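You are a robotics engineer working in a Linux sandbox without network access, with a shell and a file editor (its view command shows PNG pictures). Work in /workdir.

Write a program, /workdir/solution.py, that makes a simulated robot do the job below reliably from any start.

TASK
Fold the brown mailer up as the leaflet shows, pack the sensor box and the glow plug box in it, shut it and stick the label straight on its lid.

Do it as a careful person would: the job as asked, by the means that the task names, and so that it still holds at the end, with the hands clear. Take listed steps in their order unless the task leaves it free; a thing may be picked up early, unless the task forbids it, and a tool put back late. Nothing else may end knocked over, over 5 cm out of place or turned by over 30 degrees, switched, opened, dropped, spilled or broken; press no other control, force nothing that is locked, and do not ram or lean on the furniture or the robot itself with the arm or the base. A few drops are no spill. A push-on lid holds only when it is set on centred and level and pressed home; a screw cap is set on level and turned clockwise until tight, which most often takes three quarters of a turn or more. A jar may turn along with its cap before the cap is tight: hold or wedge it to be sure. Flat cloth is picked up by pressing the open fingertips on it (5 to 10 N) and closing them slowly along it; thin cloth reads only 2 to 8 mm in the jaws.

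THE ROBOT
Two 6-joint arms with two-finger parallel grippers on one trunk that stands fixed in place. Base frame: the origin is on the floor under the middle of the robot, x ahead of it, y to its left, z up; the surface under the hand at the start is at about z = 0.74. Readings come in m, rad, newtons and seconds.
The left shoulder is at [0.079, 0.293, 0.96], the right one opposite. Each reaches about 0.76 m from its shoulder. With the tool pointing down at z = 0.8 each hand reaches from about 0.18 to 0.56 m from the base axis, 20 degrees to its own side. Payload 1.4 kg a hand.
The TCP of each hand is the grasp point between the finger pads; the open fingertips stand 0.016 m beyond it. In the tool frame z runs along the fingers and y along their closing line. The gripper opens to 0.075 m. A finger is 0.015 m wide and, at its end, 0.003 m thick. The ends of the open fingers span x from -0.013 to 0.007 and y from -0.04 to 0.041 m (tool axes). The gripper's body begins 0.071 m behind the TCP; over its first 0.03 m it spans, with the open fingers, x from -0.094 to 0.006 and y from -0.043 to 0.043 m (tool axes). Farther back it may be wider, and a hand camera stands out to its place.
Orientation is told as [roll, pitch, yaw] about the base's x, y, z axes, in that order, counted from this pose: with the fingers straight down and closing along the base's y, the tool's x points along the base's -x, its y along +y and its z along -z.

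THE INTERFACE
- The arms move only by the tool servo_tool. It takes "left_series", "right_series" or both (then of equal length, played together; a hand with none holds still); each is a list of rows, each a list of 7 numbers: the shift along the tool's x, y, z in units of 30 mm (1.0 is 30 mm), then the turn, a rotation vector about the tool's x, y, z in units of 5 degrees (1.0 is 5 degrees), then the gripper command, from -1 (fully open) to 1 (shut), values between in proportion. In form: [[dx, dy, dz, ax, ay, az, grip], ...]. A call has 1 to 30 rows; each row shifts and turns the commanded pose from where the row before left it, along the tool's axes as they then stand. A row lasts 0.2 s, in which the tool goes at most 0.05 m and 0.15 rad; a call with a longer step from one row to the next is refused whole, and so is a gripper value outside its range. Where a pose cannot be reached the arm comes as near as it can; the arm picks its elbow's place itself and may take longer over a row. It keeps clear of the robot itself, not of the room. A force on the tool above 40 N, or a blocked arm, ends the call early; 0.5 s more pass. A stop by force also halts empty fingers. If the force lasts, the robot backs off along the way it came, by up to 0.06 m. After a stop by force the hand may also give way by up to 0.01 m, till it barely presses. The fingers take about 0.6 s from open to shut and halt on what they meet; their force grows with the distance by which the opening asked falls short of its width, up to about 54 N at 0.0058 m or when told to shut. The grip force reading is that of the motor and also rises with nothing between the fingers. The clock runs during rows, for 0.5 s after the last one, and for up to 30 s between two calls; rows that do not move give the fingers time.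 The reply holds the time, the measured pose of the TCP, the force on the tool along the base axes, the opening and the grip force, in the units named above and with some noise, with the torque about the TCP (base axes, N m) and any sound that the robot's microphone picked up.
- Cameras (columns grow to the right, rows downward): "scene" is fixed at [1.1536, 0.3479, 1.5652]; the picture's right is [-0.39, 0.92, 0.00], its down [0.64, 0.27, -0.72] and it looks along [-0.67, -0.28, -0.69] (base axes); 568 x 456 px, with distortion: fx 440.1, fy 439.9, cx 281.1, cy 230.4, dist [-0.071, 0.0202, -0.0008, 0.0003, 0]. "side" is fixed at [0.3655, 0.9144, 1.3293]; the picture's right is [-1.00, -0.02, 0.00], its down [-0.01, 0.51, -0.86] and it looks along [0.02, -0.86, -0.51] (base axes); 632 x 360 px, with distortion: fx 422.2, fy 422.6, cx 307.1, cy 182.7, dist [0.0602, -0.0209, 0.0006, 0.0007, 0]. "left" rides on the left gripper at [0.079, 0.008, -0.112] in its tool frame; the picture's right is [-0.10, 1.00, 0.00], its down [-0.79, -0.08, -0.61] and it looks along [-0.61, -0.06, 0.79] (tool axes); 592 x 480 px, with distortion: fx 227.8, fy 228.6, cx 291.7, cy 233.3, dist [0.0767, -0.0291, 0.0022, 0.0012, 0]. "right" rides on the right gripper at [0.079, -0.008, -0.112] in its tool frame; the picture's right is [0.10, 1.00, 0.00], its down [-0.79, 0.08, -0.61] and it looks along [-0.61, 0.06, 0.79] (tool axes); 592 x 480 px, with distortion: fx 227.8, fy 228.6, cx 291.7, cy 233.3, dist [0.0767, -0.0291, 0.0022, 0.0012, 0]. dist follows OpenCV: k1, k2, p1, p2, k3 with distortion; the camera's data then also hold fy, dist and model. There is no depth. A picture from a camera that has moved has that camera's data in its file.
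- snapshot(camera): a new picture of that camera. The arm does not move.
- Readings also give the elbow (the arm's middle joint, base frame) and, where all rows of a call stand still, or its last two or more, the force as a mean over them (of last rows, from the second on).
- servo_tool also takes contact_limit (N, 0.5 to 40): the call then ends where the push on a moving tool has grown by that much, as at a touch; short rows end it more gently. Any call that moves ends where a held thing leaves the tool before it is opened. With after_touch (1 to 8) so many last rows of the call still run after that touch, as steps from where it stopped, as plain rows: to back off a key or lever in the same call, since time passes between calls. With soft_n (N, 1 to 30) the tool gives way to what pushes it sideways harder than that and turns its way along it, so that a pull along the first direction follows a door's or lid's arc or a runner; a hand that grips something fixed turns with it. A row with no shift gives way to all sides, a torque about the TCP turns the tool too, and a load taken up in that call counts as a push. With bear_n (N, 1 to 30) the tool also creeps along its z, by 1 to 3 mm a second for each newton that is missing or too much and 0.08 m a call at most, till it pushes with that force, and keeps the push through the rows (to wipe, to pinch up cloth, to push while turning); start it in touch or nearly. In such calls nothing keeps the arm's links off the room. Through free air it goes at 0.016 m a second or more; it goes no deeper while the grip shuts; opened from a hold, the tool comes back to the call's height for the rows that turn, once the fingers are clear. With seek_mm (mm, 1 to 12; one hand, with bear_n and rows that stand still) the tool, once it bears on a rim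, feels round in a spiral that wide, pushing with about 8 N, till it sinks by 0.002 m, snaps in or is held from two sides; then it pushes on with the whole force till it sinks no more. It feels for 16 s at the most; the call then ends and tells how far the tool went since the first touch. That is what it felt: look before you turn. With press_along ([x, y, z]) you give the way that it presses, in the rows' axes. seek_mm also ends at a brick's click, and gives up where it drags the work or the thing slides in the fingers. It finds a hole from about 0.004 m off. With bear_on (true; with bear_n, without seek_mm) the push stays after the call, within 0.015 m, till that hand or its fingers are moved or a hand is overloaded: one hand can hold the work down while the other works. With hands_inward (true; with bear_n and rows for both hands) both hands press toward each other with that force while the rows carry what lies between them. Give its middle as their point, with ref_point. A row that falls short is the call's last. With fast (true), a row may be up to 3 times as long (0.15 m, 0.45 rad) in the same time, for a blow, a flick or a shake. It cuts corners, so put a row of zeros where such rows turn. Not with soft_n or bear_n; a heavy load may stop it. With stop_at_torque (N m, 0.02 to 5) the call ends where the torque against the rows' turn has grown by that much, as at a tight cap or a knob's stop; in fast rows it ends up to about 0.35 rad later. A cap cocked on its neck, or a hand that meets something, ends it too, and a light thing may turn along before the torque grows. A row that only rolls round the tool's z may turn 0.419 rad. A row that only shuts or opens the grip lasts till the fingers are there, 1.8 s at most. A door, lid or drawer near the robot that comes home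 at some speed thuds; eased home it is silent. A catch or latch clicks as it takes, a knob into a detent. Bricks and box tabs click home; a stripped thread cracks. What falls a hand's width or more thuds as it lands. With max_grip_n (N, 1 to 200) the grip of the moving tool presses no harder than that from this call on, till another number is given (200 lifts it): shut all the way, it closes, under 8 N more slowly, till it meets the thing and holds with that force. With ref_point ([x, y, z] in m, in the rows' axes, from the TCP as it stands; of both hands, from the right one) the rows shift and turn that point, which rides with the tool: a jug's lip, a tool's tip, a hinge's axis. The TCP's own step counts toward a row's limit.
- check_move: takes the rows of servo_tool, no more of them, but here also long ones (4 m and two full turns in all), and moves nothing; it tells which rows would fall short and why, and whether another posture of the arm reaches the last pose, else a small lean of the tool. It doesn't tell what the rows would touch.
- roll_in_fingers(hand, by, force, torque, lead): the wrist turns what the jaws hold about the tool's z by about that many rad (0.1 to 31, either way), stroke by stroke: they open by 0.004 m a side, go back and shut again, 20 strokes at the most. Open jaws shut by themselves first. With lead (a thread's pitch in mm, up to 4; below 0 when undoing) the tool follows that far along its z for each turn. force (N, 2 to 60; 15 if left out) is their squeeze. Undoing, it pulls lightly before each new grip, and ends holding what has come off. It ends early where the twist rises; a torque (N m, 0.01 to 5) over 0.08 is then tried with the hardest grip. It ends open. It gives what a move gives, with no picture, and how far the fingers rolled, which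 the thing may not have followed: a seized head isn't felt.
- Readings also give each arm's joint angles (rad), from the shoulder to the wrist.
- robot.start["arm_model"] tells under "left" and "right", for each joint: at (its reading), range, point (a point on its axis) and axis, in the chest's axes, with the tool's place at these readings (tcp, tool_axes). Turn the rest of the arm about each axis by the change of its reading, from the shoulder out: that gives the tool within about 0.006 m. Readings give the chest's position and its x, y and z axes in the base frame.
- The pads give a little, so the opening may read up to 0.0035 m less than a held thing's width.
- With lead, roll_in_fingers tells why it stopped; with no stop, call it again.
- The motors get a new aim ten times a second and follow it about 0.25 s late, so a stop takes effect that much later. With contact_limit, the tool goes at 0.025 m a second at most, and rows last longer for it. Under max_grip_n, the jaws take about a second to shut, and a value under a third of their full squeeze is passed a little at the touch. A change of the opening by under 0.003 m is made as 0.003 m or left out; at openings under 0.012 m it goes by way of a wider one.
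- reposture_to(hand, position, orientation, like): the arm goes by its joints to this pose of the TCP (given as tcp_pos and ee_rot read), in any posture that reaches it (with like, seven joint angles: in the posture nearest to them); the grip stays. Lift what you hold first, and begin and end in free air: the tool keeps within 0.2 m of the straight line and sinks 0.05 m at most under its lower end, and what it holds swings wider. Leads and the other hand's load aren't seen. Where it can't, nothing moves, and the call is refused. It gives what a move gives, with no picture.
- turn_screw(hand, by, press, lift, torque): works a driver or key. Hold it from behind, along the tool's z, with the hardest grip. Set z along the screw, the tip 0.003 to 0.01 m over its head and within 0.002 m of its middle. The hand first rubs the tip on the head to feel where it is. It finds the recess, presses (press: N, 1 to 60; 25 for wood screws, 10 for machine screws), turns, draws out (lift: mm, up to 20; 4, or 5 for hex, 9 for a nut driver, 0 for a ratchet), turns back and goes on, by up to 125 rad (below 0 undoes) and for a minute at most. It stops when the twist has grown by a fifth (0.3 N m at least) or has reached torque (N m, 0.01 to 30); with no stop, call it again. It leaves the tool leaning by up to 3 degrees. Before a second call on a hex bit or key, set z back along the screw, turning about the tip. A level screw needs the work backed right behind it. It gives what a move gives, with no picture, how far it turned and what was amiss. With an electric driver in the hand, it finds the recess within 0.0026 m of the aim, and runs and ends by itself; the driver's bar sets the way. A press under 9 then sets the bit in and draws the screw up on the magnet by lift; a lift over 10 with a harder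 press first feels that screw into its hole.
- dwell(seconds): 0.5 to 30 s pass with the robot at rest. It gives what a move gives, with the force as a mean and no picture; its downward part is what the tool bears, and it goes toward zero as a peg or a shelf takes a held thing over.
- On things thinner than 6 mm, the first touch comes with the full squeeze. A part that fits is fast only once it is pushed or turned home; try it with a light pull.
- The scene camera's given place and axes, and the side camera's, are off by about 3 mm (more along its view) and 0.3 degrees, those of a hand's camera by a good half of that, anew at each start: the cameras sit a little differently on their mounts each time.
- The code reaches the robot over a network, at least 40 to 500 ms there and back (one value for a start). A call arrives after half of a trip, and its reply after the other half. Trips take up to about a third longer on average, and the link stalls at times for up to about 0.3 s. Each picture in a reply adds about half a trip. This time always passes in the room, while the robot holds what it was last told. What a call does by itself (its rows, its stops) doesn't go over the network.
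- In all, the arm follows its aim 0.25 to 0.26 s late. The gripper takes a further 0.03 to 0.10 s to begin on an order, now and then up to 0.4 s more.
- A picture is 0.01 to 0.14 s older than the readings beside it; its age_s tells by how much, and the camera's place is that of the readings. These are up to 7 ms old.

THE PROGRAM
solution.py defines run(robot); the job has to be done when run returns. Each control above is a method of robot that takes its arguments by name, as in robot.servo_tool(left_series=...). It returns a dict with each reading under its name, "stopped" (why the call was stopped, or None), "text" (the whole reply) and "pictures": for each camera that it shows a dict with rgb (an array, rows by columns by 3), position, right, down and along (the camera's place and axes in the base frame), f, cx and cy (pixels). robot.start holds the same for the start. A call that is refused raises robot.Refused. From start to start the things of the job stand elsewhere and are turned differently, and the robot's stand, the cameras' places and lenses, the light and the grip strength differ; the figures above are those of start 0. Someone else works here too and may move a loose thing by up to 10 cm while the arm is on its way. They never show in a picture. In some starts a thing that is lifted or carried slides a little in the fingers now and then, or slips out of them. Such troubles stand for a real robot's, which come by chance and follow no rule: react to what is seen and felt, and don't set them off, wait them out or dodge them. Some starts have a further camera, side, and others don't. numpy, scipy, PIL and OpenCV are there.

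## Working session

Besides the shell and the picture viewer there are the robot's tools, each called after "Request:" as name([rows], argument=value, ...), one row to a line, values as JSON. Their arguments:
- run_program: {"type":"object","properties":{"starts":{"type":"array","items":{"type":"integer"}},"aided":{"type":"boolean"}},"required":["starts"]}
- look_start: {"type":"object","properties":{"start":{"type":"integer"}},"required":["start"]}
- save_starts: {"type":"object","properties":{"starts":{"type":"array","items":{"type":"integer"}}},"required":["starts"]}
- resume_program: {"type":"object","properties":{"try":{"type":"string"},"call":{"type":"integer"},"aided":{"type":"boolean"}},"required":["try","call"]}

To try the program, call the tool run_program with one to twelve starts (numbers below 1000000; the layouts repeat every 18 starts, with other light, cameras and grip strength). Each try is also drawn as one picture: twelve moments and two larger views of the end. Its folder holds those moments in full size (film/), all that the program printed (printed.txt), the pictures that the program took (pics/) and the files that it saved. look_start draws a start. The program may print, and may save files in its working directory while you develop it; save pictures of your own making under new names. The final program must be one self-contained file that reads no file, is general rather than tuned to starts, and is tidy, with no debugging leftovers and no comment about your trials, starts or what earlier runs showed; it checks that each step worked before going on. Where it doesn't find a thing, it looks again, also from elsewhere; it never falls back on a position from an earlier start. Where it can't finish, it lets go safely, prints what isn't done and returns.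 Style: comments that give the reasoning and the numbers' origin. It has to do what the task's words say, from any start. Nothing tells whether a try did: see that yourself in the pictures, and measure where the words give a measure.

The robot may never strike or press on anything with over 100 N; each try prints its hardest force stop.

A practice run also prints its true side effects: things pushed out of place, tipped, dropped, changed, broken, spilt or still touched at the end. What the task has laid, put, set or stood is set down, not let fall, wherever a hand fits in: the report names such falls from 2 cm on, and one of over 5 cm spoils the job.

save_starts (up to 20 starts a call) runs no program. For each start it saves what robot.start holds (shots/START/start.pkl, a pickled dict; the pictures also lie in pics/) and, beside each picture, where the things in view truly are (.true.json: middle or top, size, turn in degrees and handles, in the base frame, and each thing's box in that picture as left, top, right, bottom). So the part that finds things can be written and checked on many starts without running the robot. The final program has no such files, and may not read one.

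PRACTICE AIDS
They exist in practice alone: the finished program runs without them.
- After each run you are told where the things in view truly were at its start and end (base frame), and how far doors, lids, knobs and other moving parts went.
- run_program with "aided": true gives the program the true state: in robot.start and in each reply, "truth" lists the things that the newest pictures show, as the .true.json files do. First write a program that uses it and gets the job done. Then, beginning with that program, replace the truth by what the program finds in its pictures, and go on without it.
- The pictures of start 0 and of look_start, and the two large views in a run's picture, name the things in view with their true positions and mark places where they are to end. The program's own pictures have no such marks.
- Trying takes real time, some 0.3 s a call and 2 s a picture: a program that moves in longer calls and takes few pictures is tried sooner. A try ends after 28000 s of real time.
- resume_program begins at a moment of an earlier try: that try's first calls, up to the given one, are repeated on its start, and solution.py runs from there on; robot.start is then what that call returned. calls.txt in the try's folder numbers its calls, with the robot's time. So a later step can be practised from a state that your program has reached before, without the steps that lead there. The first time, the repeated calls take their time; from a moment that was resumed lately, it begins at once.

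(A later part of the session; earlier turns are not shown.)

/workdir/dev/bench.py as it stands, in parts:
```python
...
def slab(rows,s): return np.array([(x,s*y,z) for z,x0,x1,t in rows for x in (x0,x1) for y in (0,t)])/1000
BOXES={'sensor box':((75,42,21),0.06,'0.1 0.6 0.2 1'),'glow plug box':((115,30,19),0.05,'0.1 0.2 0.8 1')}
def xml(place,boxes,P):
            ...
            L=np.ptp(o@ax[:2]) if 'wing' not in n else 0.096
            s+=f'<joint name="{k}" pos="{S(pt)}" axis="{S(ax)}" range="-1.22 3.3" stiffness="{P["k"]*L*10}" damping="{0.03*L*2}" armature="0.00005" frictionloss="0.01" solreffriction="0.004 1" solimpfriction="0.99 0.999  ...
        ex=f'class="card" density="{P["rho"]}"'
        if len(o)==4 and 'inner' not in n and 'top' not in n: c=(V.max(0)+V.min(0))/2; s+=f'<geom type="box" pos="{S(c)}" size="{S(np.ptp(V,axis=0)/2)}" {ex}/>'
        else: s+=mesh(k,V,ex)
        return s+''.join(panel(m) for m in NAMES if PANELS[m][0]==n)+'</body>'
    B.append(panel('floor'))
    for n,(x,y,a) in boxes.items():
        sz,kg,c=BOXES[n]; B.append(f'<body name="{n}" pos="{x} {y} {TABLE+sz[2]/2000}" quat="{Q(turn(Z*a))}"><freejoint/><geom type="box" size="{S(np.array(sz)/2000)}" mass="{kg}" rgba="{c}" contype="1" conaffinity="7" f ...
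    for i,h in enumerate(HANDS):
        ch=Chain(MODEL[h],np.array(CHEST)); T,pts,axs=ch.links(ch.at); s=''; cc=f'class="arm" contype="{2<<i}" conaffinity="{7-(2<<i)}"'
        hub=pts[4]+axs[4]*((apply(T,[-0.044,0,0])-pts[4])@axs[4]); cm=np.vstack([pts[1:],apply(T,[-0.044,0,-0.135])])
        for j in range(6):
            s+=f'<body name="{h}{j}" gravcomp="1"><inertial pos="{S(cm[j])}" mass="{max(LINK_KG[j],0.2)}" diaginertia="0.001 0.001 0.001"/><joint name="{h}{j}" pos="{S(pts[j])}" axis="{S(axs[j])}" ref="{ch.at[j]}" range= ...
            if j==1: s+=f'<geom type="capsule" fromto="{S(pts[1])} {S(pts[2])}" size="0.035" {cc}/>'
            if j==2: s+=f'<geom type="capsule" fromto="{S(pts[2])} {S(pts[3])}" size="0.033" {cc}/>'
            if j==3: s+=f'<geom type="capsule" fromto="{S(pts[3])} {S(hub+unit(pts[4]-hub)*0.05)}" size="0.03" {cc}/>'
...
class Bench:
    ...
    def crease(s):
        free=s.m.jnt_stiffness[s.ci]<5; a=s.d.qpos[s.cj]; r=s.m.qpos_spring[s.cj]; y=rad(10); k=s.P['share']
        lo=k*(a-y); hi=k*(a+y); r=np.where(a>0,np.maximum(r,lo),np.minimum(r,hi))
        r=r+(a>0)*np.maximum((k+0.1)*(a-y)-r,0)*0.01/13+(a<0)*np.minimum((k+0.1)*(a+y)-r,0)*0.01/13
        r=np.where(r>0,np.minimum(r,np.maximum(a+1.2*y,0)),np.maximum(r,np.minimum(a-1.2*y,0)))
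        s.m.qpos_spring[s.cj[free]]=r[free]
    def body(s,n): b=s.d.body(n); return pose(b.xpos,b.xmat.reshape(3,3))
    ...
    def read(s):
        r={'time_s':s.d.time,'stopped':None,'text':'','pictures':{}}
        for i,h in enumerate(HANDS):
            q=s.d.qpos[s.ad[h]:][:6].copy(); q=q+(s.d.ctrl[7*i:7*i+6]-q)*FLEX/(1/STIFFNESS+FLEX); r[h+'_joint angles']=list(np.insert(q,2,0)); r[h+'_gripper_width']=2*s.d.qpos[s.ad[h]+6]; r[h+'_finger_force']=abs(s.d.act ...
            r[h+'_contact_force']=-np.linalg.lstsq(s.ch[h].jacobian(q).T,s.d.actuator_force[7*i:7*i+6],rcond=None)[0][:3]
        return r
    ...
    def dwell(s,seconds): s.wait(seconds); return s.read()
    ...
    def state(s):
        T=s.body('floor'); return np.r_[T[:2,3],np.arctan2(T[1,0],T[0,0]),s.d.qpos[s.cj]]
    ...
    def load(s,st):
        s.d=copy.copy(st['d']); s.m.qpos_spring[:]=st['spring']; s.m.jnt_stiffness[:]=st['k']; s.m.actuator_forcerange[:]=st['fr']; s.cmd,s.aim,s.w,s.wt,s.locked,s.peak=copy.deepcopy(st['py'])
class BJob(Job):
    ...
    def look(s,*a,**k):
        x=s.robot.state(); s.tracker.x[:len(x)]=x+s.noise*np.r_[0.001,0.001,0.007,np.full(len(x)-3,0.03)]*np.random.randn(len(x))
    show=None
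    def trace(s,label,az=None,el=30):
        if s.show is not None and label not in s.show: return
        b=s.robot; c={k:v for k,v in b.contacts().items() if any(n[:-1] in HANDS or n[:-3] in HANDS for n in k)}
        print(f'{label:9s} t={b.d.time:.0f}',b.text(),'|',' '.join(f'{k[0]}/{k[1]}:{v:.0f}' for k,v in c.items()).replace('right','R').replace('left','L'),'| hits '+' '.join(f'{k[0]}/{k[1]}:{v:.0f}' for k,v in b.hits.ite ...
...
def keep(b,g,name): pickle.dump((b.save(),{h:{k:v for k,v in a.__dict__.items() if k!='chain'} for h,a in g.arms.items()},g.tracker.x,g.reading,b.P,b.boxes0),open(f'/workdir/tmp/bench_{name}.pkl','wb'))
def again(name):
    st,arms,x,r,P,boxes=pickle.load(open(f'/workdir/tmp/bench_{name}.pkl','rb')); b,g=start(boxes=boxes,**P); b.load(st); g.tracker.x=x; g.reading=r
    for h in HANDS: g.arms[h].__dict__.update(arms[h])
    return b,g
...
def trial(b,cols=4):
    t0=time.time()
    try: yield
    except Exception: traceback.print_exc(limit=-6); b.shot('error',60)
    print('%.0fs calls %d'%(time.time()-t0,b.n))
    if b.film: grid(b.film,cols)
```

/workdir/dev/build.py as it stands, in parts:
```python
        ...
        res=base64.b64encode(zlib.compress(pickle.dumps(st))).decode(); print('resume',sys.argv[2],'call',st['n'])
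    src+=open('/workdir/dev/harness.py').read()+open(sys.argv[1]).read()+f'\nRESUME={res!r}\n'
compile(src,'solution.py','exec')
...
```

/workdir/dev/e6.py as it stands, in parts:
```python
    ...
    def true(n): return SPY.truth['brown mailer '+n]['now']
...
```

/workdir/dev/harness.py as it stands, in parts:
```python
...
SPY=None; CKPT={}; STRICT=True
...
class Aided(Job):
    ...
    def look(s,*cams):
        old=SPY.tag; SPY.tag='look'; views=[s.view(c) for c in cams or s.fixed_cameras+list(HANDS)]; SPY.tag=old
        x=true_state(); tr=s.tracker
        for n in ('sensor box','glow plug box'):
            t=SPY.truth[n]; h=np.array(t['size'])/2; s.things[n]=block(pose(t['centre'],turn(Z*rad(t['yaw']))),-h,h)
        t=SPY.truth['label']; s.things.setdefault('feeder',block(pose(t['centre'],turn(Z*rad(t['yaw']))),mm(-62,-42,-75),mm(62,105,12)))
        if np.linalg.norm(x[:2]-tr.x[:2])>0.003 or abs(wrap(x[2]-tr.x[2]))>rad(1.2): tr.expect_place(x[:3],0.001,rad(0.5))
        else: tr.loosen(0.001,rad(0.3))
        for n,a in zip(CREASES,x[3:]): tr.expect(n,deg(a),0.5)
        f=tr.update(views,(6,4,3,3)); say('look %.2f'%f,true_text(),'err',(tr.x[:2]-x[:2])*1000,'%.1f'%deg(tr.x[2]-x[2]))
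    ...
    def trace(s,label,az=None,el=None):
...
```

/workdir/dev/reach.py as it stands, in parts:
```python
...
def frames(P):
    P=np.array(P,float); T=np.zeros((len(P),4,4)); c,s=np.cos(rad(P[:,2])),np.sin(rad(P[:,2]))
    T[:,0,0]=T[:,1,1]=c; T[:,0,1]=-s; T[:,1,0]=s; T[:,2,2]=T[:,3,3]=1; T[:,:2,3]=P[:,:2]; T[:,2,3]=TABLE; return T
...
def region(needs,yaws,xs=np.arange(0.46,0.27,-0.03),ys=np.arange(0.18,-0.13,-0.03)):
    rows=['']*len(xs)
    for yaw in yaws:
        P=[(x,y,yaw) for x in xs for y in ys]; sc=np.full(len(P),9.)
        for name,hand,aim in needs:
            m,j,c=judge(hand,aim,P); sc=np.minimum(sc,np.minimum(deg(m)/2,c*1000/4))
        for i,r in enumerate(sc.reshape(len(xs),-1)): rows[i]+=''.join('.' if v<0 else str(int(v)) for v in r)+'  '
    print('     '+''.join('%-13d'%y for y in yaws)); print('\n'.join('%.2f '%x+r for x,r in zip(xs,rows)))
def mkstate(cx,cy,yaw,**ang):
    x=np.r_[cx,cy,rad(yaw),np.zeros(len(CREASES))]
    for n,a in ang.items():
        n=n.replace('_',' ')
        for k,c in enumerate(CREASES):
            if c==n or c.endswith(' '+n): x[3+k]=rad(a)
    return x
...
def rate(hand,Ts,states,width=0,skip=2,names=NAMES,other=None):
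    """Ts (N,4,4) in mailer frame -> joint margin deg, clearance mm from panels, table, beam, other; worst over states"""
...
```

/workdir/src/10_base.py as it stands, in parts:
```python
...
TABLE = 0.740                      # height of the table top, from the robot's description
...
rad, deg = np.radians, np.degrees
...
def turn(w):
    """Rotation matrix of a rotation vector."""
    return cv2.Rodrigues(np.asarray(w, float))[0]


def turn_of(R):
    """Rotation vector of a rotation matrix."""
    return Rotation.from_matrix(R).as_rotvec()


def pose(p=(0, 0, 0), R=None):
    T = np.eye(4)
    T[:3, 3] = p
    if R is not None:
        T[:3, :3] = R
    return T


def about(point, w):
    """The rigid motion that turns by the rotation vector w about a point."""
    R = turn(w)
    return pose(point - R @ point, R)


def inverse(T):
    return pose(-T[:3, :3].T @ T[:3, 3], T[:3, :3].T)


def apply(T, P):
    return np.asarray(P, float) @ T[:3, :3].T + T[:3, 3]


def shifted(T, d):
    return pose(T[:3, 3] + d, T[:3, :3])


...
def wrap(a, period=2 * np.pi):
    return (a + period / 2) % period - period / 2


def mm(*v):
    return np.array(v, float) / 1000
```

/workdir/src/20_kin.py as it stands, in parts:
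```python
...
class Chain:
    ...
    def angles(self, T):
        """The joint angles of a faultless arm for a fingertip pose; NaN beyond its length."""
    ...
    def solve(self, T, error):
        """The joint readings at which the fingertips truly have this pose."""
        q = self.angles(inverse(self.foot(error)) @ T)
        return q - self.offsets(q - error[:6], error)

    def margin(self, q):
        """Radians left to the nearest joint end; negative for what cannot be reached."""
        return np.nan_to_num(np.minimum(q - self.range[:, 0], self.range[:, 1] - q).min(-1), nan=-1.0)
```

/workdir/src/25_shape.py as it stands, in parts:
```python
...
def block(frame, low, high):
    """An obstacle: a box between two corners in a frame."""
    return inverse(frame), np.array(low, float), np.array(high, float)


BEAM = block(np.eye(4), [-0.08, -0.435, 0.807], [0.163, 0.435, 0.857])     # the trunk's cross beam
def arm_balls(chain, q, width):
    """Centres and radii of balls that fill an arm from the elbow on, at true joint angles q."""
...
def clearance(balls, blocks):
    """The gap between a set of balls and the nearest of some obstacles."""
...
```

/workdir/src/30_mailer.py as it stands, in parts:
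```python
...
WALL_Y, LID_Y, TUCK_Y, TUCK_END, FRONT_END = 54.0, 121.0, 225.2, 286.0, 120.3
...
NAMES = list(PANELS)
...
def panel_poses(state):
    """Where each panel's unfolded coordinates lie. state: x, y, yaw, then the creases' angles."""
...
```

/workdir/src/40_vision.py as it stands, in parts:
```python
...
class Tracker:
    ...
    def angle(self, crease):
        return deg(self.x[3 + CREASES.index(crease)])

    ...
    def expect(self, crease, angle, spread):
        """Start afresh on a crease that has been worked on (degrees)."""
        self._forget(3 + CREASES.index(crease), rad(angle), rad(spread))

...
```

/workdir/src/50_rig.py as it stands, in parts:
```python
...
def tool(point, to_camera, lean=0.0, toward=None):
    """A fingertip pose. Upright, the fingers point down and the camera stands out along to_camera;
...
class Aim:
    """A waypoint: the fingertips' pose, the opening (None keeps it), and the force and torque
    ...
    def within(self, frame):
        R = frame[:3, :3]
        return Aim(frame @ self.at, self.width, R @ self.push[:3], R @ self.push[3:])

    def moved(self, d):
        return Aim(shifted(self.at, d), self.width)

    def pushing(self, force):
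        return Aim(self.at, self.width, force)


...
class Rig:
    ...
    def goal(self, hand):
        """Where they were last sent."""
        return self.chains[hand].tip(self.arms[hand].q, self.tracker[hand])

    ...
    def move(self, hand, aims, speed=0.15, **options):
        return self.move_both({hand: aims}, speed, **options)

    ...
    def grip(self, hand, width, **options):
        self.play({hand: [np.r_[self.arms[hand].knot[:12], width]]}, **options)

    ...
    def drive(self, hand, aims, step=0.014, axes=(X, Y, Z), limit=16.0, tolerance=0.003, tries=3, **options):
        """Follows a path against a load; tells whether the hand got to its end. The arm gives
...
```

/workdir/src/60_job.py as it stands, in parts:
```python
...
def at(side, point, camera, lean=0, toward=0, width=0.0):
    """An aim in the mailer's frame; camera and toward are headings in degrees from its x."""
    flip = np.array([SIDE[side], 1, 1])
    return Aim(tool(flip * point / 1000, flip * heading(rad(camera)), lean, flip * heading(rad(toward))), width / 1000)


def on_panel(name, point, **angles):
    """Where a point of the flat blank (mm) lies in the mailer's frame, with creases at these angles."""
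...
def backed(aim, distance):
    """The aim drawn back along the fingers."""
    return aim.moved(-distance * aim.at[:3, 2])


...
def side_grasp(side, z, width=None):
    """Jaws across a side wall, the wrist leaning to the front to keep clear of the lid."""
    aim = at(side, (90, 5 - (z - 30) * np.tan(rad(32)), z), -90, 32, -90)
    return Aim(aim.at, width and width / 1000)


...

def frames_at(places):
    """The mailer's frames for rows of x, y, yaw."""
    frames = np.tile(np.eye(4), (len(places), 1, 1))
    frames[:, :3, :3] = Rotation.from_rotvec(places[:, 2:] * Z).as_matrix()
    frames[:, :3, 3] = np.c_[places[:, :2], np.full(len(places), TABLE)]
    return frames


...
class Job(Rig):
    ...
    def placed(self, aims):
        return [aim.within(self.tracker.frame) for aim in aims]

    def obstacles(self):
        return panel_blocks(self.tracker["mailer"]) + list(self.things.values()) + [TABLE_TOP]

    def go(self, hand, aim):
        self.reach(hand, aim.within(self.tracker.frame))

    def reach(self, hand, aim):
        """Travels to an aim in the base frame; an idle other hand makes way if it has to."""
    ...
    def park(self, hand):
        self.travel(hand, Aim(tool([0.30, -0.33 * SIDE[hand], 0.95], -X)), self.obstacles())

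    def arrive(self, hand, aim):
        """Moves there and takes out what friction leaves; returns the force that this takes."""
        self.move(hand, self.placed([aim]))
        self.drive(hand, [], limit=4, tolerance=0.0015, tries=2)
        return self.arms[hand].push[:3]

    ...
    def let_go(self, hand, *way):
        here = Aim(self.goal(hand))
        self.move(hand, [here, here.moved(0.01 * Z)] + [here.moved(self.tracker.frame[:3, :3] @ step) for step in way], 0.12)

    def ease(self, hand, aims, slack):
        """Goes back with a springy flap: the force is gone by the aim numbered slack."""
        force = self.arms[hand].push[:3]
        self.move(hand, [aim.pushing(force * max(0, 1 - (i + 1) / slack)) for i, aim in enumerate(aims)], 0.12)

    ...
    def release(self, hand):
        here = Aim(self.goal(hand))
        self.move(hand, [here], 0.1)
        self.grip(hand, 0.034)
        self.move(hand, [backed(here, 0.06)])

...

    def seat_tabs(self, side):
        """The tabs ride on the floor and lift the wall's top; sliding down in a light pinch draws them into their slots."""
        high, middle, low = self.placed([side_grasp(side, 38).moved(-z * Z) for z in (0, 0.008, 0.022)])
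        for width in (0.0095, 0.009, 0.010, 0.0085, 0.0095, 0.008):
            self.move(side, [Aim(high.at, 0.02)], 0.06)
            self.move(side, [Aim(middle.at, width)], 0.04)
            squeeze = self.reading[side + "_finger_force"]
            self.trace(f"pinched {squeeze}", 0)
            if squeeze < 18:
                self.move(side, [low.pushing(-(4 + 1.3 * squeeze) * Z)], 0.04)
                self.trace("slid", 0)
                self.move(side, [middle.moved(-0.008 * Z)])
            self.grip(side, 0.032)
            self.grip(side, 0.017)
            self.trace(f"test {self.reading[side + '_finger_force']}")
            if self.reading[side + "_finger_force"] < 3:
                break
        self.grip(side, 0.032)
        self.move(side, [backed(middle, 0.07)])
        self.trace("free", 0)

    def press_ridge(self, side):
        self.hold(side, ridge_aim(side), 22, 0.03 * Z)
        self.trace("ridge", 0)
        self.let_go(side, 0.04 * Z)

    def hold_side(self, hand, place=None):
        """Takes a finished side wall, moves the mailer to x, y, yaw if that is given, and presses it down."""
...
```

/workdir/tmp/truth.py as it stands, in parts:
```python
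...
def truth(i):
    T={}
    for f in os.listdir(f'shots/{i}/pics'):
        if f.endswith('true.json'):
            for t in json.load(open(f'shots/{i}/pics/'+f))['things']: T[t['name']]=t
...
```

```bash
cd /workdir && sed -n 68,96p dev/bench.py | cut -c1-330; ls runs/043_start1 runs/043_start1/film; ls tmp | head -100; cat start0/pics/000_scene.true.json 2>/dev/null | head -c 1500
```

```text
                if c==n or c.endswith(' '+n): d.qpos[s.cj[k]]=rad(a)
        m.qpos_spring[s.cj]=d.qpos[s.cj]; s.peak=0; m.dof_frictionloss[m.jnt_dofadr[s.ci]]=s.k0*rad(0.7)
        s.cmd={};s.aim={};s.w={};s.wt={}; s.locked=set(); s.n=0; s.film=[]; s.ren=None; s.hits={}
        for i,h in enumerate(HANDS):
            q=s.ch[h].angles(tool([0.32,-SIDE[h]*0.3,0.98],-X)); d.qpos[s.ad[h]:][:8]=[*q,0.0375,0.0375]; s.aim[h]=q; s.cmd[h]=s.ch[h].tip(q)@inverse(TIP); s.w[h]=s.wt[h]=0.075; d.ctrl[7*i:7*i+7]=[*q,0.0375]
        s.latch(); s.wait(0.3); s.start=s.read(); s.start.update({'arm_model':MODEL,'chest position':CHEST,'pictures':{}})
    def latch(s):
        for side in HANDS:
            k=[CREASES.index(f'{side} {n}') for n in ('outer','top','inner')]
            if side in s.locked: continue
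            e=apply(inverse(s.body('floor'))@s.body(side+'_inner'),mm(SIDE[side]*END_X,0,1.4))
            if abs(e[0])>0.0845 and e[2]<0.007 and s.d.qpos[s.cj[k[1]]]+s.d.qpos[s.cj[k[2]]]>2.8:
                s.locked.add(side); s.m.qpos_spring[s.cj[k]]=np.pi/2; s.m.jnt_stiffness[s.ci[k]]=8; s.click=True
    def crease(s):
        free=s.m.jnt_stiffness[s.ci]<5; a=s.d.qpos[s.cj]; r=s.m.qpos_spring[s.cj]; y=rad(10); k=s.P['share']
        lo=k*(a-y); hi=k*(a+y); r=np.where(a>0,np.maximum(r,lo),np.minimum(r,hi))
        r=r+(a>0)*np.maximum((k+0.1)*(a-y)-r,0)*0.01/13+(a<0)*np.minimum((k+0.1)*(a+y)-r,0)*0.01/13
        r=np.where(r>0,np.minimum(r,np.maximum(a+1.2*y,0)),np.maximum(r,np.minimum(a-1.2*y,0)))
        s.m.qpos_spring[s.cj[free]]=r[free]
    def body(s,n): b=s.d.body(n); return pose(b.xpos,b.xmat.reshape(3,3))
    def tick(s):
        m,d=s.m,s.d
        for i,h in enumerate(HANDS):
            d.ctrl[7*i:7*i+6]+=0.1*(s.aim[h]-d.ctrl[7*i:7*i+6]); s.w[h]+=np.clip(s.wt[h]-s.w[h],-0.00125,0.00125); d.ctrl[7*i+6]=s.w[h]/2
        mujoco.mj_step(m,d,5)
        a=d.qpos[s.cj]; s.crease()
        if a.max()>1.3: s.latch()
    def wait(s,t):
        for _ in range(int(t*100)): s.tick()
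runs/043_start1:
calls.txt
film
film.png
log.pkl
pics
printed.txt
solution.py

runs/043_start1/film:
00_472s.png
01_497s.png
02_497s.png
03_524s.png
04_552s.png
05_552s.png
06_582s.png
07_582s.png
08_615s.png
09_615s.png
10_615s.png
11_615s.png
004_start16.pkl
004_start4.pkl
a.png
an1.py
an2.py
an3.py
an4.py
an5.py
avg.png
avg.py
b.png
b1.py
b2.py
b3.py
bench_back.pkl
bench_ears.pkl
bench_ears2.pkl
bench_front.pkl
bench_inner.pkl
bench_right.pkl
bench_rolled2.pkl
bench_turned.pkl
g1.py
lay.py
m0.png
m1.png
mont.py
r1.py
r2.py
r3.py
s1.py
s2.py
s3.py
t1.py
t2.py
t3.py
t4.py
t5.py
t6.py
truth.py
```

View /workdir/start0/pics/000_scene.png

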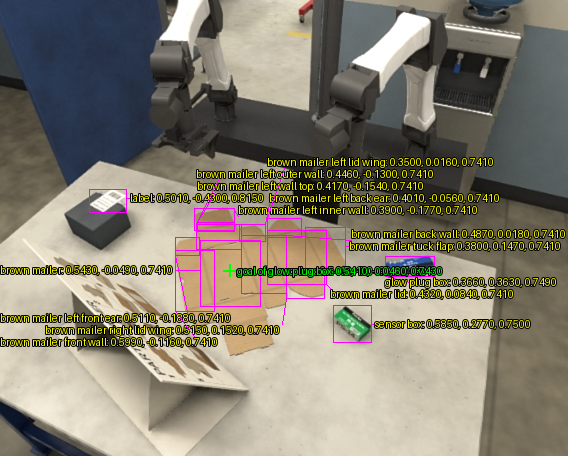

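View /workdir/runs/043_start1/film.png

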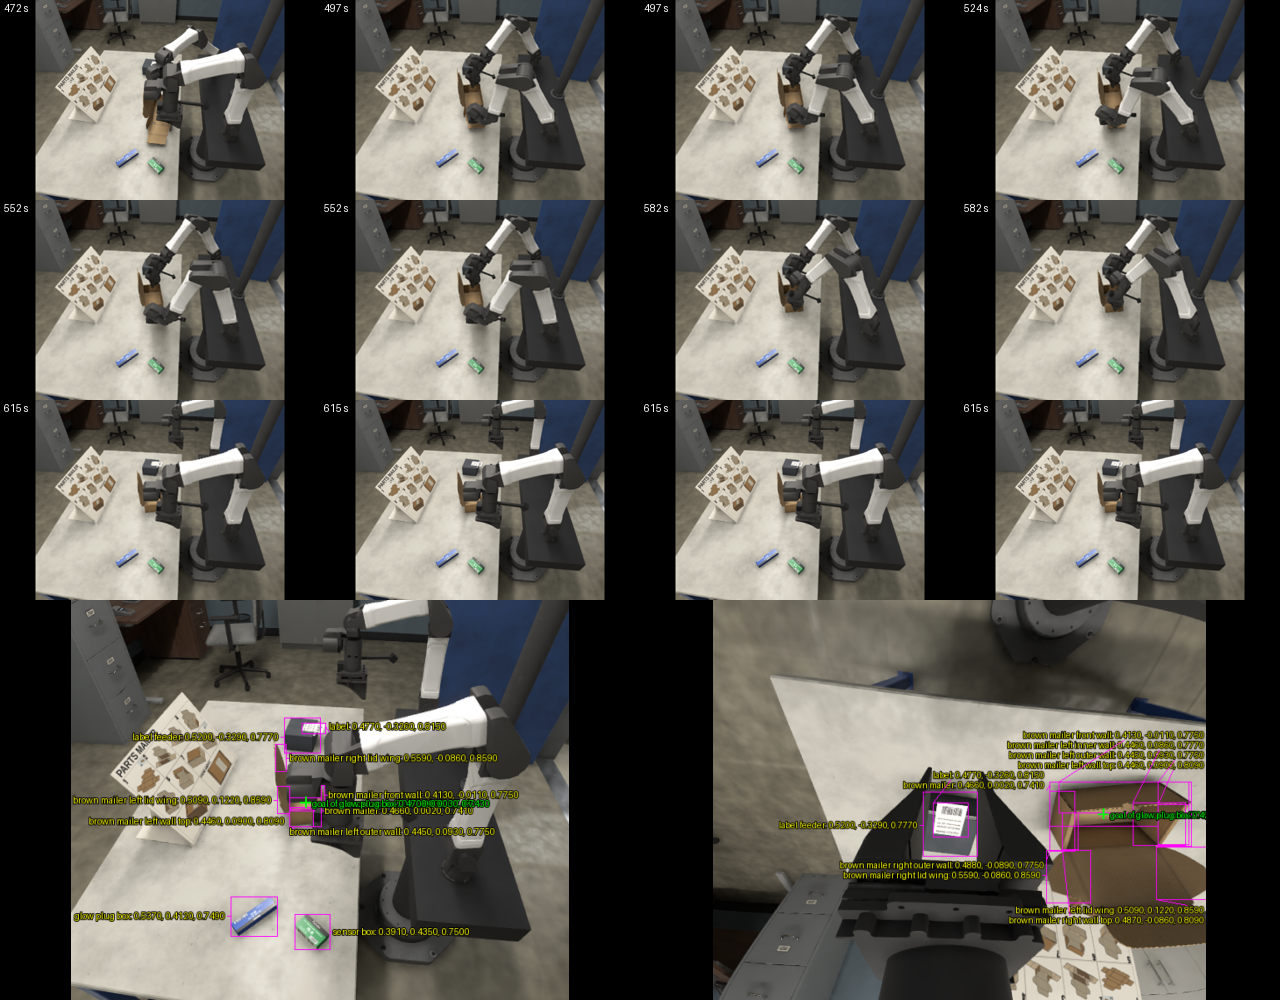

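```bash
cd /workdir && ls pics tmp/*.png; python3 -c "
import json,glob
d=json.load(open(glob.glob('shots/1/pics/*scene.true.json')[0]))
for t in d['things']:
    if 'mailer ' not in t['name'] or 'tuck' in t['name'] or 'lid' in t['name']: print(json.dumps(t)[:900])
"; tail -5 runs/043_start1/printed.txt
```

```text
tmp/a.png
tmp/avg.png
tmp/b.png
tmp/m0.png
tmp/m1.png

pics:
{"name": "brown mailer", "centre": [0.471, 0.086, 0.741], "size": [0.186, 0.108, 0.003], "yaw": -44.0, "tilt": 0, "foot_top_z": [0.74, 0.743], "box": [226, 225, 298, 284]}
{"name": "sensor box", "centre": [0.391, 0.435, 0.75], "size": [0.075, 0.042, 0.021], "yaw": 142.0, "tilt": 0, "foot_top_z": [0.74, 0.761], "box": [255, 358, 295, 398]}
{"name": "glow plug box", "centre": [0.525, 0.424, 0.749], "size": [0.115, 0.03, 0.019], "yaw": 44.0, "tilt": 0, "foot_top_z": [0.74, 0.759], "box": [185, 344, 240, 389]}
{"name": "label", "centre": [0.477, -0.326, 0.815], "size": [0.056, 0.08, 0.0], "yaw": -94.0, "tilt": 0, "foot_top_z": [0.815, 0.816]}
{"name": "brown mailer left lid wing", "centre": [0.514, 0.285, 0.741], "handles": [[0.503, 0.31, 0.741]], "moves": "turns", "axis": [0.69, 0.72, 0.0], "pivot": [0.531, 0.267, 0.741], "now": 0.0, "shut_open": [90.0, 0.0], "box": [209, 296, 245, 329]}
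[454 t=591] ridge  l off[-1.1 -1.1 0.3] F[ 0.  0. -22.] w35.1/8.6 | LT=81 LI=98
[456 t=593] look 0.59  err [1.3 0.3] 0.7
[466 t=609] ridge  r off[0.3 -5.5 0.6] F[ 0.  0. -22.] w35.4/36.4 | back=89 lid=-15 RT=82
[472 t=615] look 0.87  err [ 0.6 -0.1] 0.3
== ckpt end call 472 t=615
```

```bash
cd /workdir && cat > tmp/s4.py <<'E'
import sys; sys.path.insert(0,'/workdir/dev')
from reach import *
BOX=dict(front=89,back=90,outer=90,top=90,inner=90,ear=90)
def tuck_frame(lid,tuck):
    return shifted(panel_poses(mkstate(0,0,0,**BOX,lid=lid,tuck=tuck))['tuck'],-TABLE*Z)
def grasp(side,lid,tuck,x,s,lean,cam):
    a=at(side,(x,WALL_Y,1.4+67+104.2+s),cam,lean,0)
    return tuck_frame(lid,tuck)@inverse(tuck_frame(0,0))@a.at
for pl in [(0.40,0,-90),(0.44,0,-90),(0.46,0,-90),(0.42,0.05,-70),(0.42,-0.03,-110),(0.42,0,-60)]:
  print(pl)
  for cam in (0,180):
    for lean in (30,45,60,75):
      for lid in (-5,20):
        out=[]
        for l,t in ((-5,8),(lid/2,40),(lid,75),(lid,105)):
            T=grasp('right',l,t,40,24,lean,cam); r=rate('right',T[None],[mkstate(*pl,**BOX,lid=l,tuck=t,wing=90)],names=[n for n in NAMES if n!='tuck'])[0]
            out.append(r)
        out=np.array(out)
        if out[:,0].min()>8: print('  cam',cam,'lean',lean,'lid',lid,out[:,0].round(),out[:,1:4].min(0).round())
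E
python3 tmp/s4.py
```

```text
(0.4, 0, -90)
(0.44, 0, -90)
(0.46, 0, -90)
(0.42, 0.05, -70)
  cam 180 lean 75 lid -5 [ 8. 12. 11. 11.] [ -3. 112. 198.]
(0.42, -0.03, -110)
(0.42, 0, -60)
```

```bash
cd /workdir && cat >> tmp/s4.py <<'E'
print(deg(CH['right'].range).round())
for pl in [(0.40,0,-90),(0.44,0.0,-60)]:
  for cam in (0,180):
    for lean in (45,60,75):
        print(pl,cam,lean,*[deg(CH['right'].angles(frames([pl])[0]@grasp('right',l,t,40,24,lean,cam))).round().astype(int) for l,t in ((-5,8),(0,50),(0,105))])
E
python3 tmp/s4.py 2>&1 | tail -18
```

```text
[[-148.  173.]
 [ -88.  118.]
 [   2.  175.]
 [ -88.   88.]
 [   2.  178.]
 [-118.  118.]]
(0.4, 0, -90) 0 45 [ 22  28  82  47  50 -60] [ 33   4 138 -24  72 -69] [  37   58  146 -125   81  -99]
(0.4, 0, -90) 0 60 [ 17  26  94  31  35 -59] [ 24   8 141 -35  51 -70] [  27   55  146 -120   56  -98]
(0.4, 0, -90) 0 75 [ 14  26 106   6  21 -48] [ 17  18 139 -48  30 -68] [  19   51  143 -110   33  -99]
(0.4, 0, -90) 180 45 [ 14  30  94  40  47 109] [ 18  14 137 -30  60 104] [  20   53  143 -118   64   84]
(0.4, 0, -90) 180 60 [ 11  32 101  25  32 112] [ 13  24 133 -38  41 103] [  14   50  136 -107   44   85]
(0.4, 0, -90) 180 75 [ 10  37 109  -2  19 124] [ 11  36 125 -47  24 107] [ 11  49 126 -94  26  83]
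(0.44, 0.0, -60) 0 45 [                  23 -9223372036854775808 -9223372036854775808 -9223372036854775808                   45                 -100] [  20   23  108    6   38 -100] [  19   60  124 -113   35  -85]
(0.44, 0.0, -60) 0 60 [                  19 -9223372036854775808 -9223372036854775808 -9223372036854775808                   31                 -112] [  16   34   94   26   21 -116] [  15   64  112 -114   16  -75]
(0.44, 0.0, -60) 0 75 [                  16 -9223372036854775808 -9223372036854775808 -9223372036854775808                   20                 -136] [  13   61   51   96   11 -170] [ 12  88  51 182   5  25]
(0.44, 0.0, -60) 180 45 [                  16 -9223372036854775808 -9223372036854775808 -9223372036854775808                   46                   71] [14 40 90 15 34 71] [  13   63  104 -100   28   99]
(0.44, 0.0, -60) 180 60 [                  14 -9223372036854775808 -9223372036854775808 -9223372036854775808                   33                   60] [12 55 68 40 20 55] [  12   70   87 -101   13  110]
(0.44, 0.0, -60) 180 75 [                  14 -9223372036854775808 -9223372036854775808 -9223372036854775808                   21                   40] [                  13 -9223372036854775808 -9223372036854775808 -9223372036854775808                   11                    9] [                  13 -9223372036854775808 -9223372036854775808 -9223372036854775808                    5                 -158]
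```

```bash
cd /workdir && cat > tmp/s4.py <<'E'
import sys; sys.path.insert(0,'/workdir/dev')
from reach import *
BOX=dict(front=89,back=90,outer=90,top=90,inner=90,ear=90)
def tuck_frame(lid,tuck):
    return shifted(panel_poses(mkstate(0,0,0,**BOX,lid=lid,tuck=tuck))['tuck'],-TABLE*Z)
def grasp(side,lid,tuck,x,s,lean,cam):
    a=at(side,(x,WALL_Y,1.4+67+104.2+s),cam,lean,0)
    return Aim(tuck_frame(lid,tuck)@inverse(tuck_frame(0,0))@a.at)
if __name__=='__main__':
  for cam in (0,180):
    for lean in (35,50,65):
        print(cam,lean)
        region([('','right',grasp('right',l,t,40,24,lean,cam)) for l,t in ((-12,20),(-5,25),(-20,65),(-28,105))],(-75,-90,-105,-120,-135),xs=np.arange(0.46,0.33,-0.03))
E
python3 tmp/s4.py
```

```text
0 35
     -75          -90          -105         -120         -135         
0.46 .........10  ....9999999  ..999999987  99999999997  99999999999  
0.43 .....577765  ..999999877  .9999999765  99999999976  89999999999  
0.40 ...79999888  .9999987655  99999997643  99999999864  78899999998  
0.37 ..999987666  99999875432  99999986421  99999999753  66788999997  
0.34 .9999765444  99998753210  9999997531.  99999999641  55667789974  
0 50
     -75          -90          -105         -120         -135         
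0.46 ........0..  .9999999999  99999987665  99999986543  99999998643  
0.43 ...99998642  99999987777  99999765433  99999864321  99999986531  
0.40 .9999999985  99998765555  99997643211  9999864310.  9999998531.  
0.37 99999887886  99986543223  99976421...  99997531...  9999997520.  
0.34 99987655567  99865321000  9986421....  99997420...  999999752..  
0 65
     -75          -90          -105         -120         -135         
0.46 ...........  99999999999  99998765555  99976532111  999865310..  
0.43 .99999962..  99999888899  99876443223  99764310...  9997531....  
0.40 9999999961.  99987655568  98754210000  986421.....  998641.....  
0.37 9999999972.  99765433346  975320.....  97531......  997520.....  
0.34 9998777782.  97542110013  75310......  8641.......  99642......  
180 35
     -75          -90          -105         -120         -135         
0.46 .......221.  ....1357999  ........135  ...........  ...........  
0.43 ...79999875  ....0246999  ........035  ...........  ...........  
0.40 .3468999998  ....0246777  ........022  ...........  ...........  
0.37 02357999999  .....135445  .........0.  ...........  ...........  
0.34 .1246877789  .....022222  ...........  ...........  ...........  
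180 50
     -75          -90          -105         -120         -135         
0.46 ...........  ....1358999  ........136  ...........  ...........  
0.43 ..589999641  ....0257999  ........036  ...........  ...........  
0.40 12479999985  .....147899  ........033  ...........  ...........  
0.37 01358999998  .....136678  ........001  ...........  ...........  
0.34 .0247999999  .....033346  ...........  ...........  ...........  
180 65
     -75          -90          -105         -120         -135         
0.46 ...........  .....037998  .........15  ...........  ...........  
0.43 .14799961..  .....037998  .........16  ...........  ...........  
0.40 .025999862.  ......26998  .........25  ...........  ...........  
0.37 ..147998641  ......16898  .........23  ...........  ...........  
0.34 ...26998642  ......15687  ..........0  ...........  ...........  
```

```bash
cd /workdir && python3 - <<'E'
import re
s=open('src/60_job.py').read()
old=s[s.index("    def seat_tabs"):s.index("    def press_ridge")]
new='''    def seat_tabs(self, side):
        """The tabs ride on the floor and lift the wall's top; sliding down in a light pinch draws them into their slots."""
        high, middle, low = self.placed([side_grasp(side, 34).moved(-z * Z) for z in (0, 0.006, 0.018)])
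        for width in (0.0095, 0.009, 0.010, 0.0085, 0.0095, 0.008):
            self.move(side, [Aim(high.at, 0.02)], 0.06)
            self.move(side, [Aim(high.at, (0.02 + width) / 2), Aim(high.at, width)], 0.04)
            squeeze = self.reading[side + "_finger_force"]
            self.trace(f"pinched {squeeze}", 0)
            if squeeze < 18:
                self.move(side, [low.pushing(-(4 + 1.3 * squeeze) * Z)], 0.04)
                self.trace("slid", 0)
                self.move(side, [middle.moved(-0.006 * Z)])
            self.grip(side, 0.032)
            self.grip(side, 0.017)
            self.trace(f"test {self.reading[side + '_finger_force']}")
            if self.reading[side + "_finger_force"] < 3:
                break
        self.grip(side, 0.032)
        self.move(side, [backed(middle, 0.07)])
        self.trace("free", 0)

'''
s=s.replace(old,new)
s=s.replace('''def frames_at(places):''','''BOXES = {"glow plug box": mm(115, 30, 19), "sensor box": mm(75, 42, 21)}
GENTLE_N = 9


def box_grasp(name, flip=1, lean=0, spare=None):
    """Jaws across a box's width, in a frame under its middle; spare is the room that open jaws leave."""
    return Aim(tool(0.007 * Z, flip * X, lean), spare and BOXES[name][1] + spare)


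def lid_frame(lid, tuck):
    """Takes the mailer's frame along with a tuck that was upright."""
    return about(mm(0, WALL_Y, 1.4 + LID_Y - WALL_Y), X * rad(lid)) @ about(mm(0, WALL_Y, 1.4 + TUCK_Y - WALL_Y), X * rad(tuck))


def tuck_grasp(side, lid, tuck, width=None):
    """Jaws across the tuck, 22 mm from its crease, the wrist leaning out to the side."""
    return Aim(lid_frame(lid, tuck) @ at(side, (42, WALL_Y, 195), 0, 50, 0).at, width and width / 1000)


def wing_aim(side, angle, lid, off=4):
    way = [(-105, 46, 5), (-90, 46, -10), (-100, 38, -20), (-120, 46, -85)]
    point = on_panel("right wing", (127, 180, -off), wing=angle, lid=lid, back=90)
    return at(side, point, *(np.interp(angle, [0, 45, 90, 150], column) for column in np.transpose(way)))


def rim_aim(side):
    """Shut fingertips on a side wall's top, the hand leaning out of the lid's way."""
    return at(side, (91, -5, 71), -90, 42, -25)


def tuck_aim(side, lid, tuck, s=38, off=3):
    """Shut fingertips on the tuck's outer face, s mm from its crease."""
    lean = np.interp(lid + tuck, [60, 120, 165], [22, 32, 52])
    return at(side, on_panel("tuck", (12, TUCK_Y + s, -off), back=90, lid=lid, tuck=tuck), -75, lean, -75)


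def frames_at(places):''')
s+='''
    def take(self, name, flip, lean):
        """The left hand lifts a box."""
        frame = inverse(self.things.pop(name)[0])
        grasp = box_grasp(name, flip, lean, 0.03).within(frame)
        self.reach("left", backed(grasp, 0.06))
        for aim in (backed(grasp, 0.025), grasp):
            self.move("left", [aim])
            self.drive("left", [], limit=4, tolerance=0.0015, tries=2)
        self.grip("left", 0, max_grip_n=GENTLE_N)
        self.move("left", [Aim(grasp.at).moved(0.06 * Z)], 0.1)
        self.trace("taken")

    def lay_in(self, name, y, tilt, lean):
        """Sets the box in the left hand down on the mailer's floor; tilt leans the wrist toward the lid."""
        width = BOXES[name][1]
        frame = pose(mm(-12, y, 2.8) + width / 2 * np.sin(rad(tilt)) * Z, turn(-X * rad(tilt)))
        down = box_grasp(name, -1, lean).within(frame)
        self.go("left", down.moved(0.085 * Z))
        self.arrive("left", backed(down, 0.068))
        self.arrive("left", backed(down, 0.002))
        self.trace("in", 90, 50)
        self.move("left", self.placed([backed(down, -0.002)]))
        self.grip("left", width + 0.007, max_grip_n=200)
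        self.move("left", self.placed([backed(down, 0.085)]), 0.1)
        self.trace("laid", 90, 50)

    def push_back(self):
        """Slides the first box against the back wall."""
        start, end = at("left", (12, -17, 11), 0), at("left", (12, 17, 11), 0, 8, -90)
        self.move("left", self.placed([start.moved(0.075 * Z), start]), 0.1)
        self.drive("left", self.placed([end]), limit=2, tries=1)
        self.move("left", self.placed([end.moved(-0.012 * Y), start.moved(0.08 * Z)]), 0.1)
        self.trace("pushed", 90, 50)

    def hold_tuck(self, hand):
        lid, tuck = self.tracker.angle("lid"), self.tracker.angle("tuck")
        grasp = tuck_grasp(hand, lid, tuck, 36)
        self.go(hand, backed(grasp, 0.075))
        self.arrive(hand, backed(grasp, 0.055))
        self.arrive(hand, grasp)
        self.grip(hand, 0)
        upright, = self.placed([tuck_grasp(hand, -4, 20)])
        self.move(hand, [upright, upright.pushing(-15 * Z)], 0.06)
        self.tracker.expect("lid", -4, 2)
        self.tracker.expect("tuck", 20, 3)
        self.trace("held", 60)

    def fold_wing(self, side):
        lid, now = self.tracker.angle("lid"), self.tracker.angle(f"{side} wing")
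        first = wing_aim(side, now, lid, 18)
        self.go(side, backed(first, 0.04))
        self.arrive(side, first)
        self.trace("at wing", 60)
        for part in ((now, 25, 50), (75, 100), (125, 152)):
            self.drive(side, self.placed([wing_aim(side, a, lid) for a in part]), limit=8, tries=2 * (part[-1] == 152))
            self.trace("wing", 60)
        self.robot.dwell(seconds=12)
        out = [wing_aim(side, a, lid) for a in (125, 100, 70)]
        self.ease(side, self.placed(out + [backed(out[-1], 0.04)]), 3)
        self.trace("free", 60)

    def free_tuck(self, hand):
        here = Aim(self.goal(hand))
        self.move(hand, [here], 0.1)
        self.grip(hand, 0.04)
        self.move(hand, [backed(here, 0.075)])

    def bend_tuck(self, hand):
        def turning(lid, tuck, rest):
            return Aim(tuck_grasp(hand, lid, tuck).at, None, torque=0.23 * rad(tuck - rest) * X)
        self.move(hand, self.placed([turning(-4, 20, 20), turning(-14, 50, 24), turning(-22, 80, 40), turning(-28, 108, 55)]), 0.08)
        self.trace("bent", 90, 10)
        self.move(hand, self.placed([turning(-20, 80, 55), turning(-14, 55, 55)]), 0.08)
        self.free_tuck(hand)
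        self.trace("free", 90, 10)

    def tuck_in(self, hand):
        lid, tuck = self.tracker.angle("lid"), self.tracker.angle("tuck")
        first = tuck_aim(hand, lid, tuck, off=16)
        self.go(hand, first.moved(0.02 * Z))
        self.arrive(hand, first)
        for part in ([(lid, tuck), (10, 60)], [(25, 66), (38, 75)], [(44, 90)], [(46, 104), (48, 115)], [(58, 113)], [(68, 106)]):
            self.drive(hand, self.placed([tuck_aim(hand, *p) for p in part]), limit=10, tries=2 * (part[-1][1] == 115))
            self.trace("tuck", 90, 10)
        last = tuck_aim(hand, 68, 95)
        self.ease(hand, self.placed([last, backed(last, 0.04)]), 1)
        self.trace("free", 90, 10)

    def press_lid(self, hand):
        lid = self.tracker.angle("lid")
        def on_lid(angle, off=2):
            return at(hand, on_panel("lid", (0, TUCK_Y - 18, -off), back=90, lid=angle), -75, 15, -75)
        self.go(hand, on_lid(lid, 30))
        self.drive(hand, self.placed([on_lid(lid), on_lid(91)]), limit=10)
        self.trace("shut", 90, 10)
        self.robot.dwell(seconds=20)
        self.let_go(hand, 0.04 * Z)
        self.trace("free", 90, 10)
'''
open('src/60_job.py','w').write(s)
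s=open('dev/harness.py').read()
s=s.replace("t=SPY.truth[n]; h=np.array(t['size'])/2; s.things[n]=block(pose(t['centre'],turn(Z*rad(t['yaw']))),-h,h)",
"t=SPY.truth[n]; h=np.array(t['size'])/2; s.things[n]=block(pose([*t['centre'][:2],TABLE],turn(Z*rad(t['yaw']))),h*[-1,-1,0],h*[1,1,2])\n            if np.linalg.norm(t['centre'][:2]-x[:2])<0.08: del s.things[n]; print('   ',n,apply(inverse(pose([*x[:2],TABLE],turn(Z*x[2]))),t['centre'])*1000,'%.0f'%wrap(t['yaw']-deg(x[2]),180),t['tilt'])")
open('dev/harness.py','w').write(s)
s=open('dev/bench.py').read()
s=s.replace("x=s.robot.state(); s.tracker.x[:len(x)]=","""x=s.robot.state()
        for n in s.robot.boxes:
            T=s.robot.body(n); h=np.array(BENCH_BOXES[n][0])/2000; s.things[n]=block(shifted(T,-h[2]*Z),h*[-1,-1,0],h*[1,1,2])
            if np.linalg.norm(T[:2,3]-x[:2])<0.08: del s.things[n]; M=inverse(s.robot.body('floor'))@T; print('   ',n,M[:3,3]*1000,deg(turn_of(M[:3,:3])).round())
        s.tracker.x[:len(x)]=""").replace("BOXES={'sensor","BENCH_BOXES={'sensor").replace("sz,kg,c=BOXES[n]","sz,kg,c=BENCH_BOXES[n]")
open('dev/bench.py','w').write(s)
E
cat > dev/x9.py <<'E'
def flip_for(g,name):
    F=inverse(g.things[name][0]); return 1 if F[:3,0]@(g.chains['left'].point[0]-F[:3,3])>0 else -1
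def experiment(g):
    g.film=('left',); g.look(); g.hold_side('left',np.array([0.43,0.0,rad(-90)])); g.release('left'); g.park('left'); g.look()
    n='glow plug box'; g.take(n,flip_for(g,n),0); g.lay_in(n,7,0,0); g.push_back(); g.look('left')
    n='sensor box'; g.take(n,flip_for(g,n),0); g.lay_in(n,-15,9,0); g.look('left'); ckpt(g,'packed')
E
cat > tmp/b2.py <<'E'
import sys; sys.path.insert(0,'/workdir/dev')
from bench import *
ckpt=lambda g,n:keep(b,g,n); say=print
exec(open('/workdir/dev/x9.py').read())
if len(sys.argv)>1: b,g=again(sys.argv[1]); g.look()
else: b,g=start((0.466,0.002,-77),{'front':89,'back':89,'lid':-15,'tuck':20,'inner':90,'ear':90,'outer':90,'top':90},{'sensor box':(0.391,0.435,rad(142)),'glow plug box':(0.537,0.412,rad(44))})
with trial(b): experiment(g)
E
python3 tmp/b2.py
```

```text
1s calls 14Traceback (most recent call last):
  File "/workdir/dev/bench.py", line 186, in trial
    try: yield
         ^^^^^
  File "/workdir/tmp/b2.py", line 7, in <module>
    with trial(b): experiment(g)
                   ~~~~~~~~~~^^^
  File "<string>", line 5, in experiment
  File "/workdir/src/60_job.py", line 468, in take
    self.reach("left", backed(grasp, 0.06))
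    ~~~~~~~~~~^^^^^^^^^^^^^^^^^^^^^^^^^^^^^
  File "/workdir/src/60_job.py", line 165, in reach
    self.travel(hand, aim, self.obstacles())
    ~~~~~~~~~~~^^^^^^^^^^^^^^^^^^^^^^^^^^^^^
  File "/workdir/src/50_rig.py", line 228, in travel
    raise Failed(f"the {hand} hand cannot reach where it has to go")
lib.Failed: the left hand cannot reach where it has to go
```

```bash
cd /workdir && python3 - <<'E'
s=open('src/60_job.py').read()
old=s[s.index("    def take(self"):s.index("    def lay_in")]
new='''    def ease_of(self, hand, aims, obstacles):
        """1 or more where base-frame aims are well within reach and clear of things; 0 or less where they are not."""
        chain = self.chains[hand]
        q = chain.solve_all([aim.at for aim in aims], self.tracker[hand])
        balls = arm_balls(chain, np.nan_to_num(chain.angles(np.array([aim.at for aim in aims]))), aims[0].width or 0)
        return min(chain.margin(q).min() / 0.3, clearance(balls, [BEAM]).min() / 0.03, clearance(balls, obstacles).min() / 0.012)

    def take(self, name):
        """The left hand lifts a box; returns how it holds it."""
        frame = inverse(self.things.pop(name)[0])

        def score(way):
            grasp = box_grasp(name, *way, 0.03).within(frame)
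            return min(1, self.ease_of("left", [grasp, backed(grasp, 0.06), grasp.moved(0.06 * Z)], self.obstacles()[:-1])) - way[1] / 100

        flip, lean = max(((flip, lean) for flip in (1, -1) for lean in (0, 10, 20, 30)), key=score)
        grasp = box_grasp(name, flip, lean, 0.03).within(frame)
        self.reach("left", backed(grasp, 0.06))
        for aim in (backed(grasp, 0.025), grasp):
            self.move("left", [aim])
            self.drive("left", [], limit=4, tolerance=0.0015, tries=2)
        self.grip("left", 0, max_grip_n=GENTLE_N)
        self.move("left", [Aim(grasp.at).moved(0.06 * Z)], 0.1)
        self.trace(f"taken {flip} {lean}")
        return lean

'''
s=s.replace(old,new).replace("q = chain.solve_all([aim.at for aim in aims], self.tracker[hand])","q = np.array([chain.solve(aim.at, self.tracker[hand]) for aim in aims])")
open('src/60_job.py','w').write(s)
E
cat > dev/x9.py <<'E'
def experiment(g):
    g.film=('left',); g.look(); g.hold_side('left',np.array([0.43,0.0,rad(-90)])); g.release('left'); g.park('left'); g.look()
    n='glow plug box'; g.lay_in(n,7,0,g.take(n)); g.push_back(); g.look('left')
    n='sensor box'; g.lay_in(n,-15,9,g.take(n)); g.look('left'); ckpt(g,'packed')
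E
python3 tmp/b2.py
```

```text
taken -1 10 t=29 (428,1,-90) up -0 tilt 0 front=89 back=88 lid=-16 tuck=20 LFE=90 LBE=90 LO=90 LT=90 LI=90 RFE=90 RBE=90 RO=90 RT=90 RI=90 | glow plug box/La:9 glow plug box/Lb:9 
in        t=40 (428,1,-90) up -0 tilt 0 front=89 back=88 lid=-16 tuck=20 LFE=90 LBE=90 LO=90 LT=90 LI=90 RFE=90 RBE=90 RO=90 RT=90 RI=90 | glow plug box/La:9 glow plug box/Lb:9 
laid      t=43 (429,1,-90) up -0 tilt 0 front=89 back=88 lid=-16 tuck=20 LFE=90 LBE=90 LO=90 LT=90 LI=90 RFE=90 RBE=90 RO=90 RT=90 RI=90 |  
pushed    t=50 (429,1,-90) up -0 tilt 0 front=89 back=88 lid=-16 tuck=20 LFE=90 LBE=90 LO=90 LT=90 LI=90 RFE=90 RBE=90 RO=90 RT=90 RI=90 |  
    glow plug box [-11.59  35.38  12.18] [-0. -0. -0.]
taken 1 0 t=61 (429,1,-90) up -0 tilt 0 front=89 back=88 lid=-16 tuck=20 LFE=90 LBE=90 LO=90 LT=90 LI=90 RFE=90 RBE=90 RO=90 RT=90 RI=90 | sensor box/La:9 sensor box/Lb:9 
4s calls 45Traceback (most recent call last):
  File "/workdir/tmp/b2.py", line 7, in <module>
    with trial(b): experiment(g)
                   ~~~~~~~~~~^^^
  File "<string>", line 4, in experiment
  File "/workdir/src/60_job.py", line 495, in lay_in
    self.go("left", down.moved(0.085 * Z))
    ~~~~~~~^^^^^^^^^^^^^^^^^^^^^^^^^^^^^^^
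  File "/workdir/src/60_job.py", line 160, in go
    self.reach(hand, aim.within(self.tracker.frame))
    ~~~~~~~~~~^^^^^^^^^^^^^^^^^^^^^^^^^^^^^^^^^^^^^^
  File "/workdir/src/60_job.py", line 165, in reach
    self.travel(hand, aim, self.obstacles())
    ~~~~~~~~~~~^^^^^^^^^^^^^^^^^^^^^^^^^^^^^
  File "/workdir/src/50_rig.py", line 228, in travel
    raise Failed(f"the {hand} hand cannot reach where it has to go")
lib.Failed: the left hand cannot reach where it has to go
```

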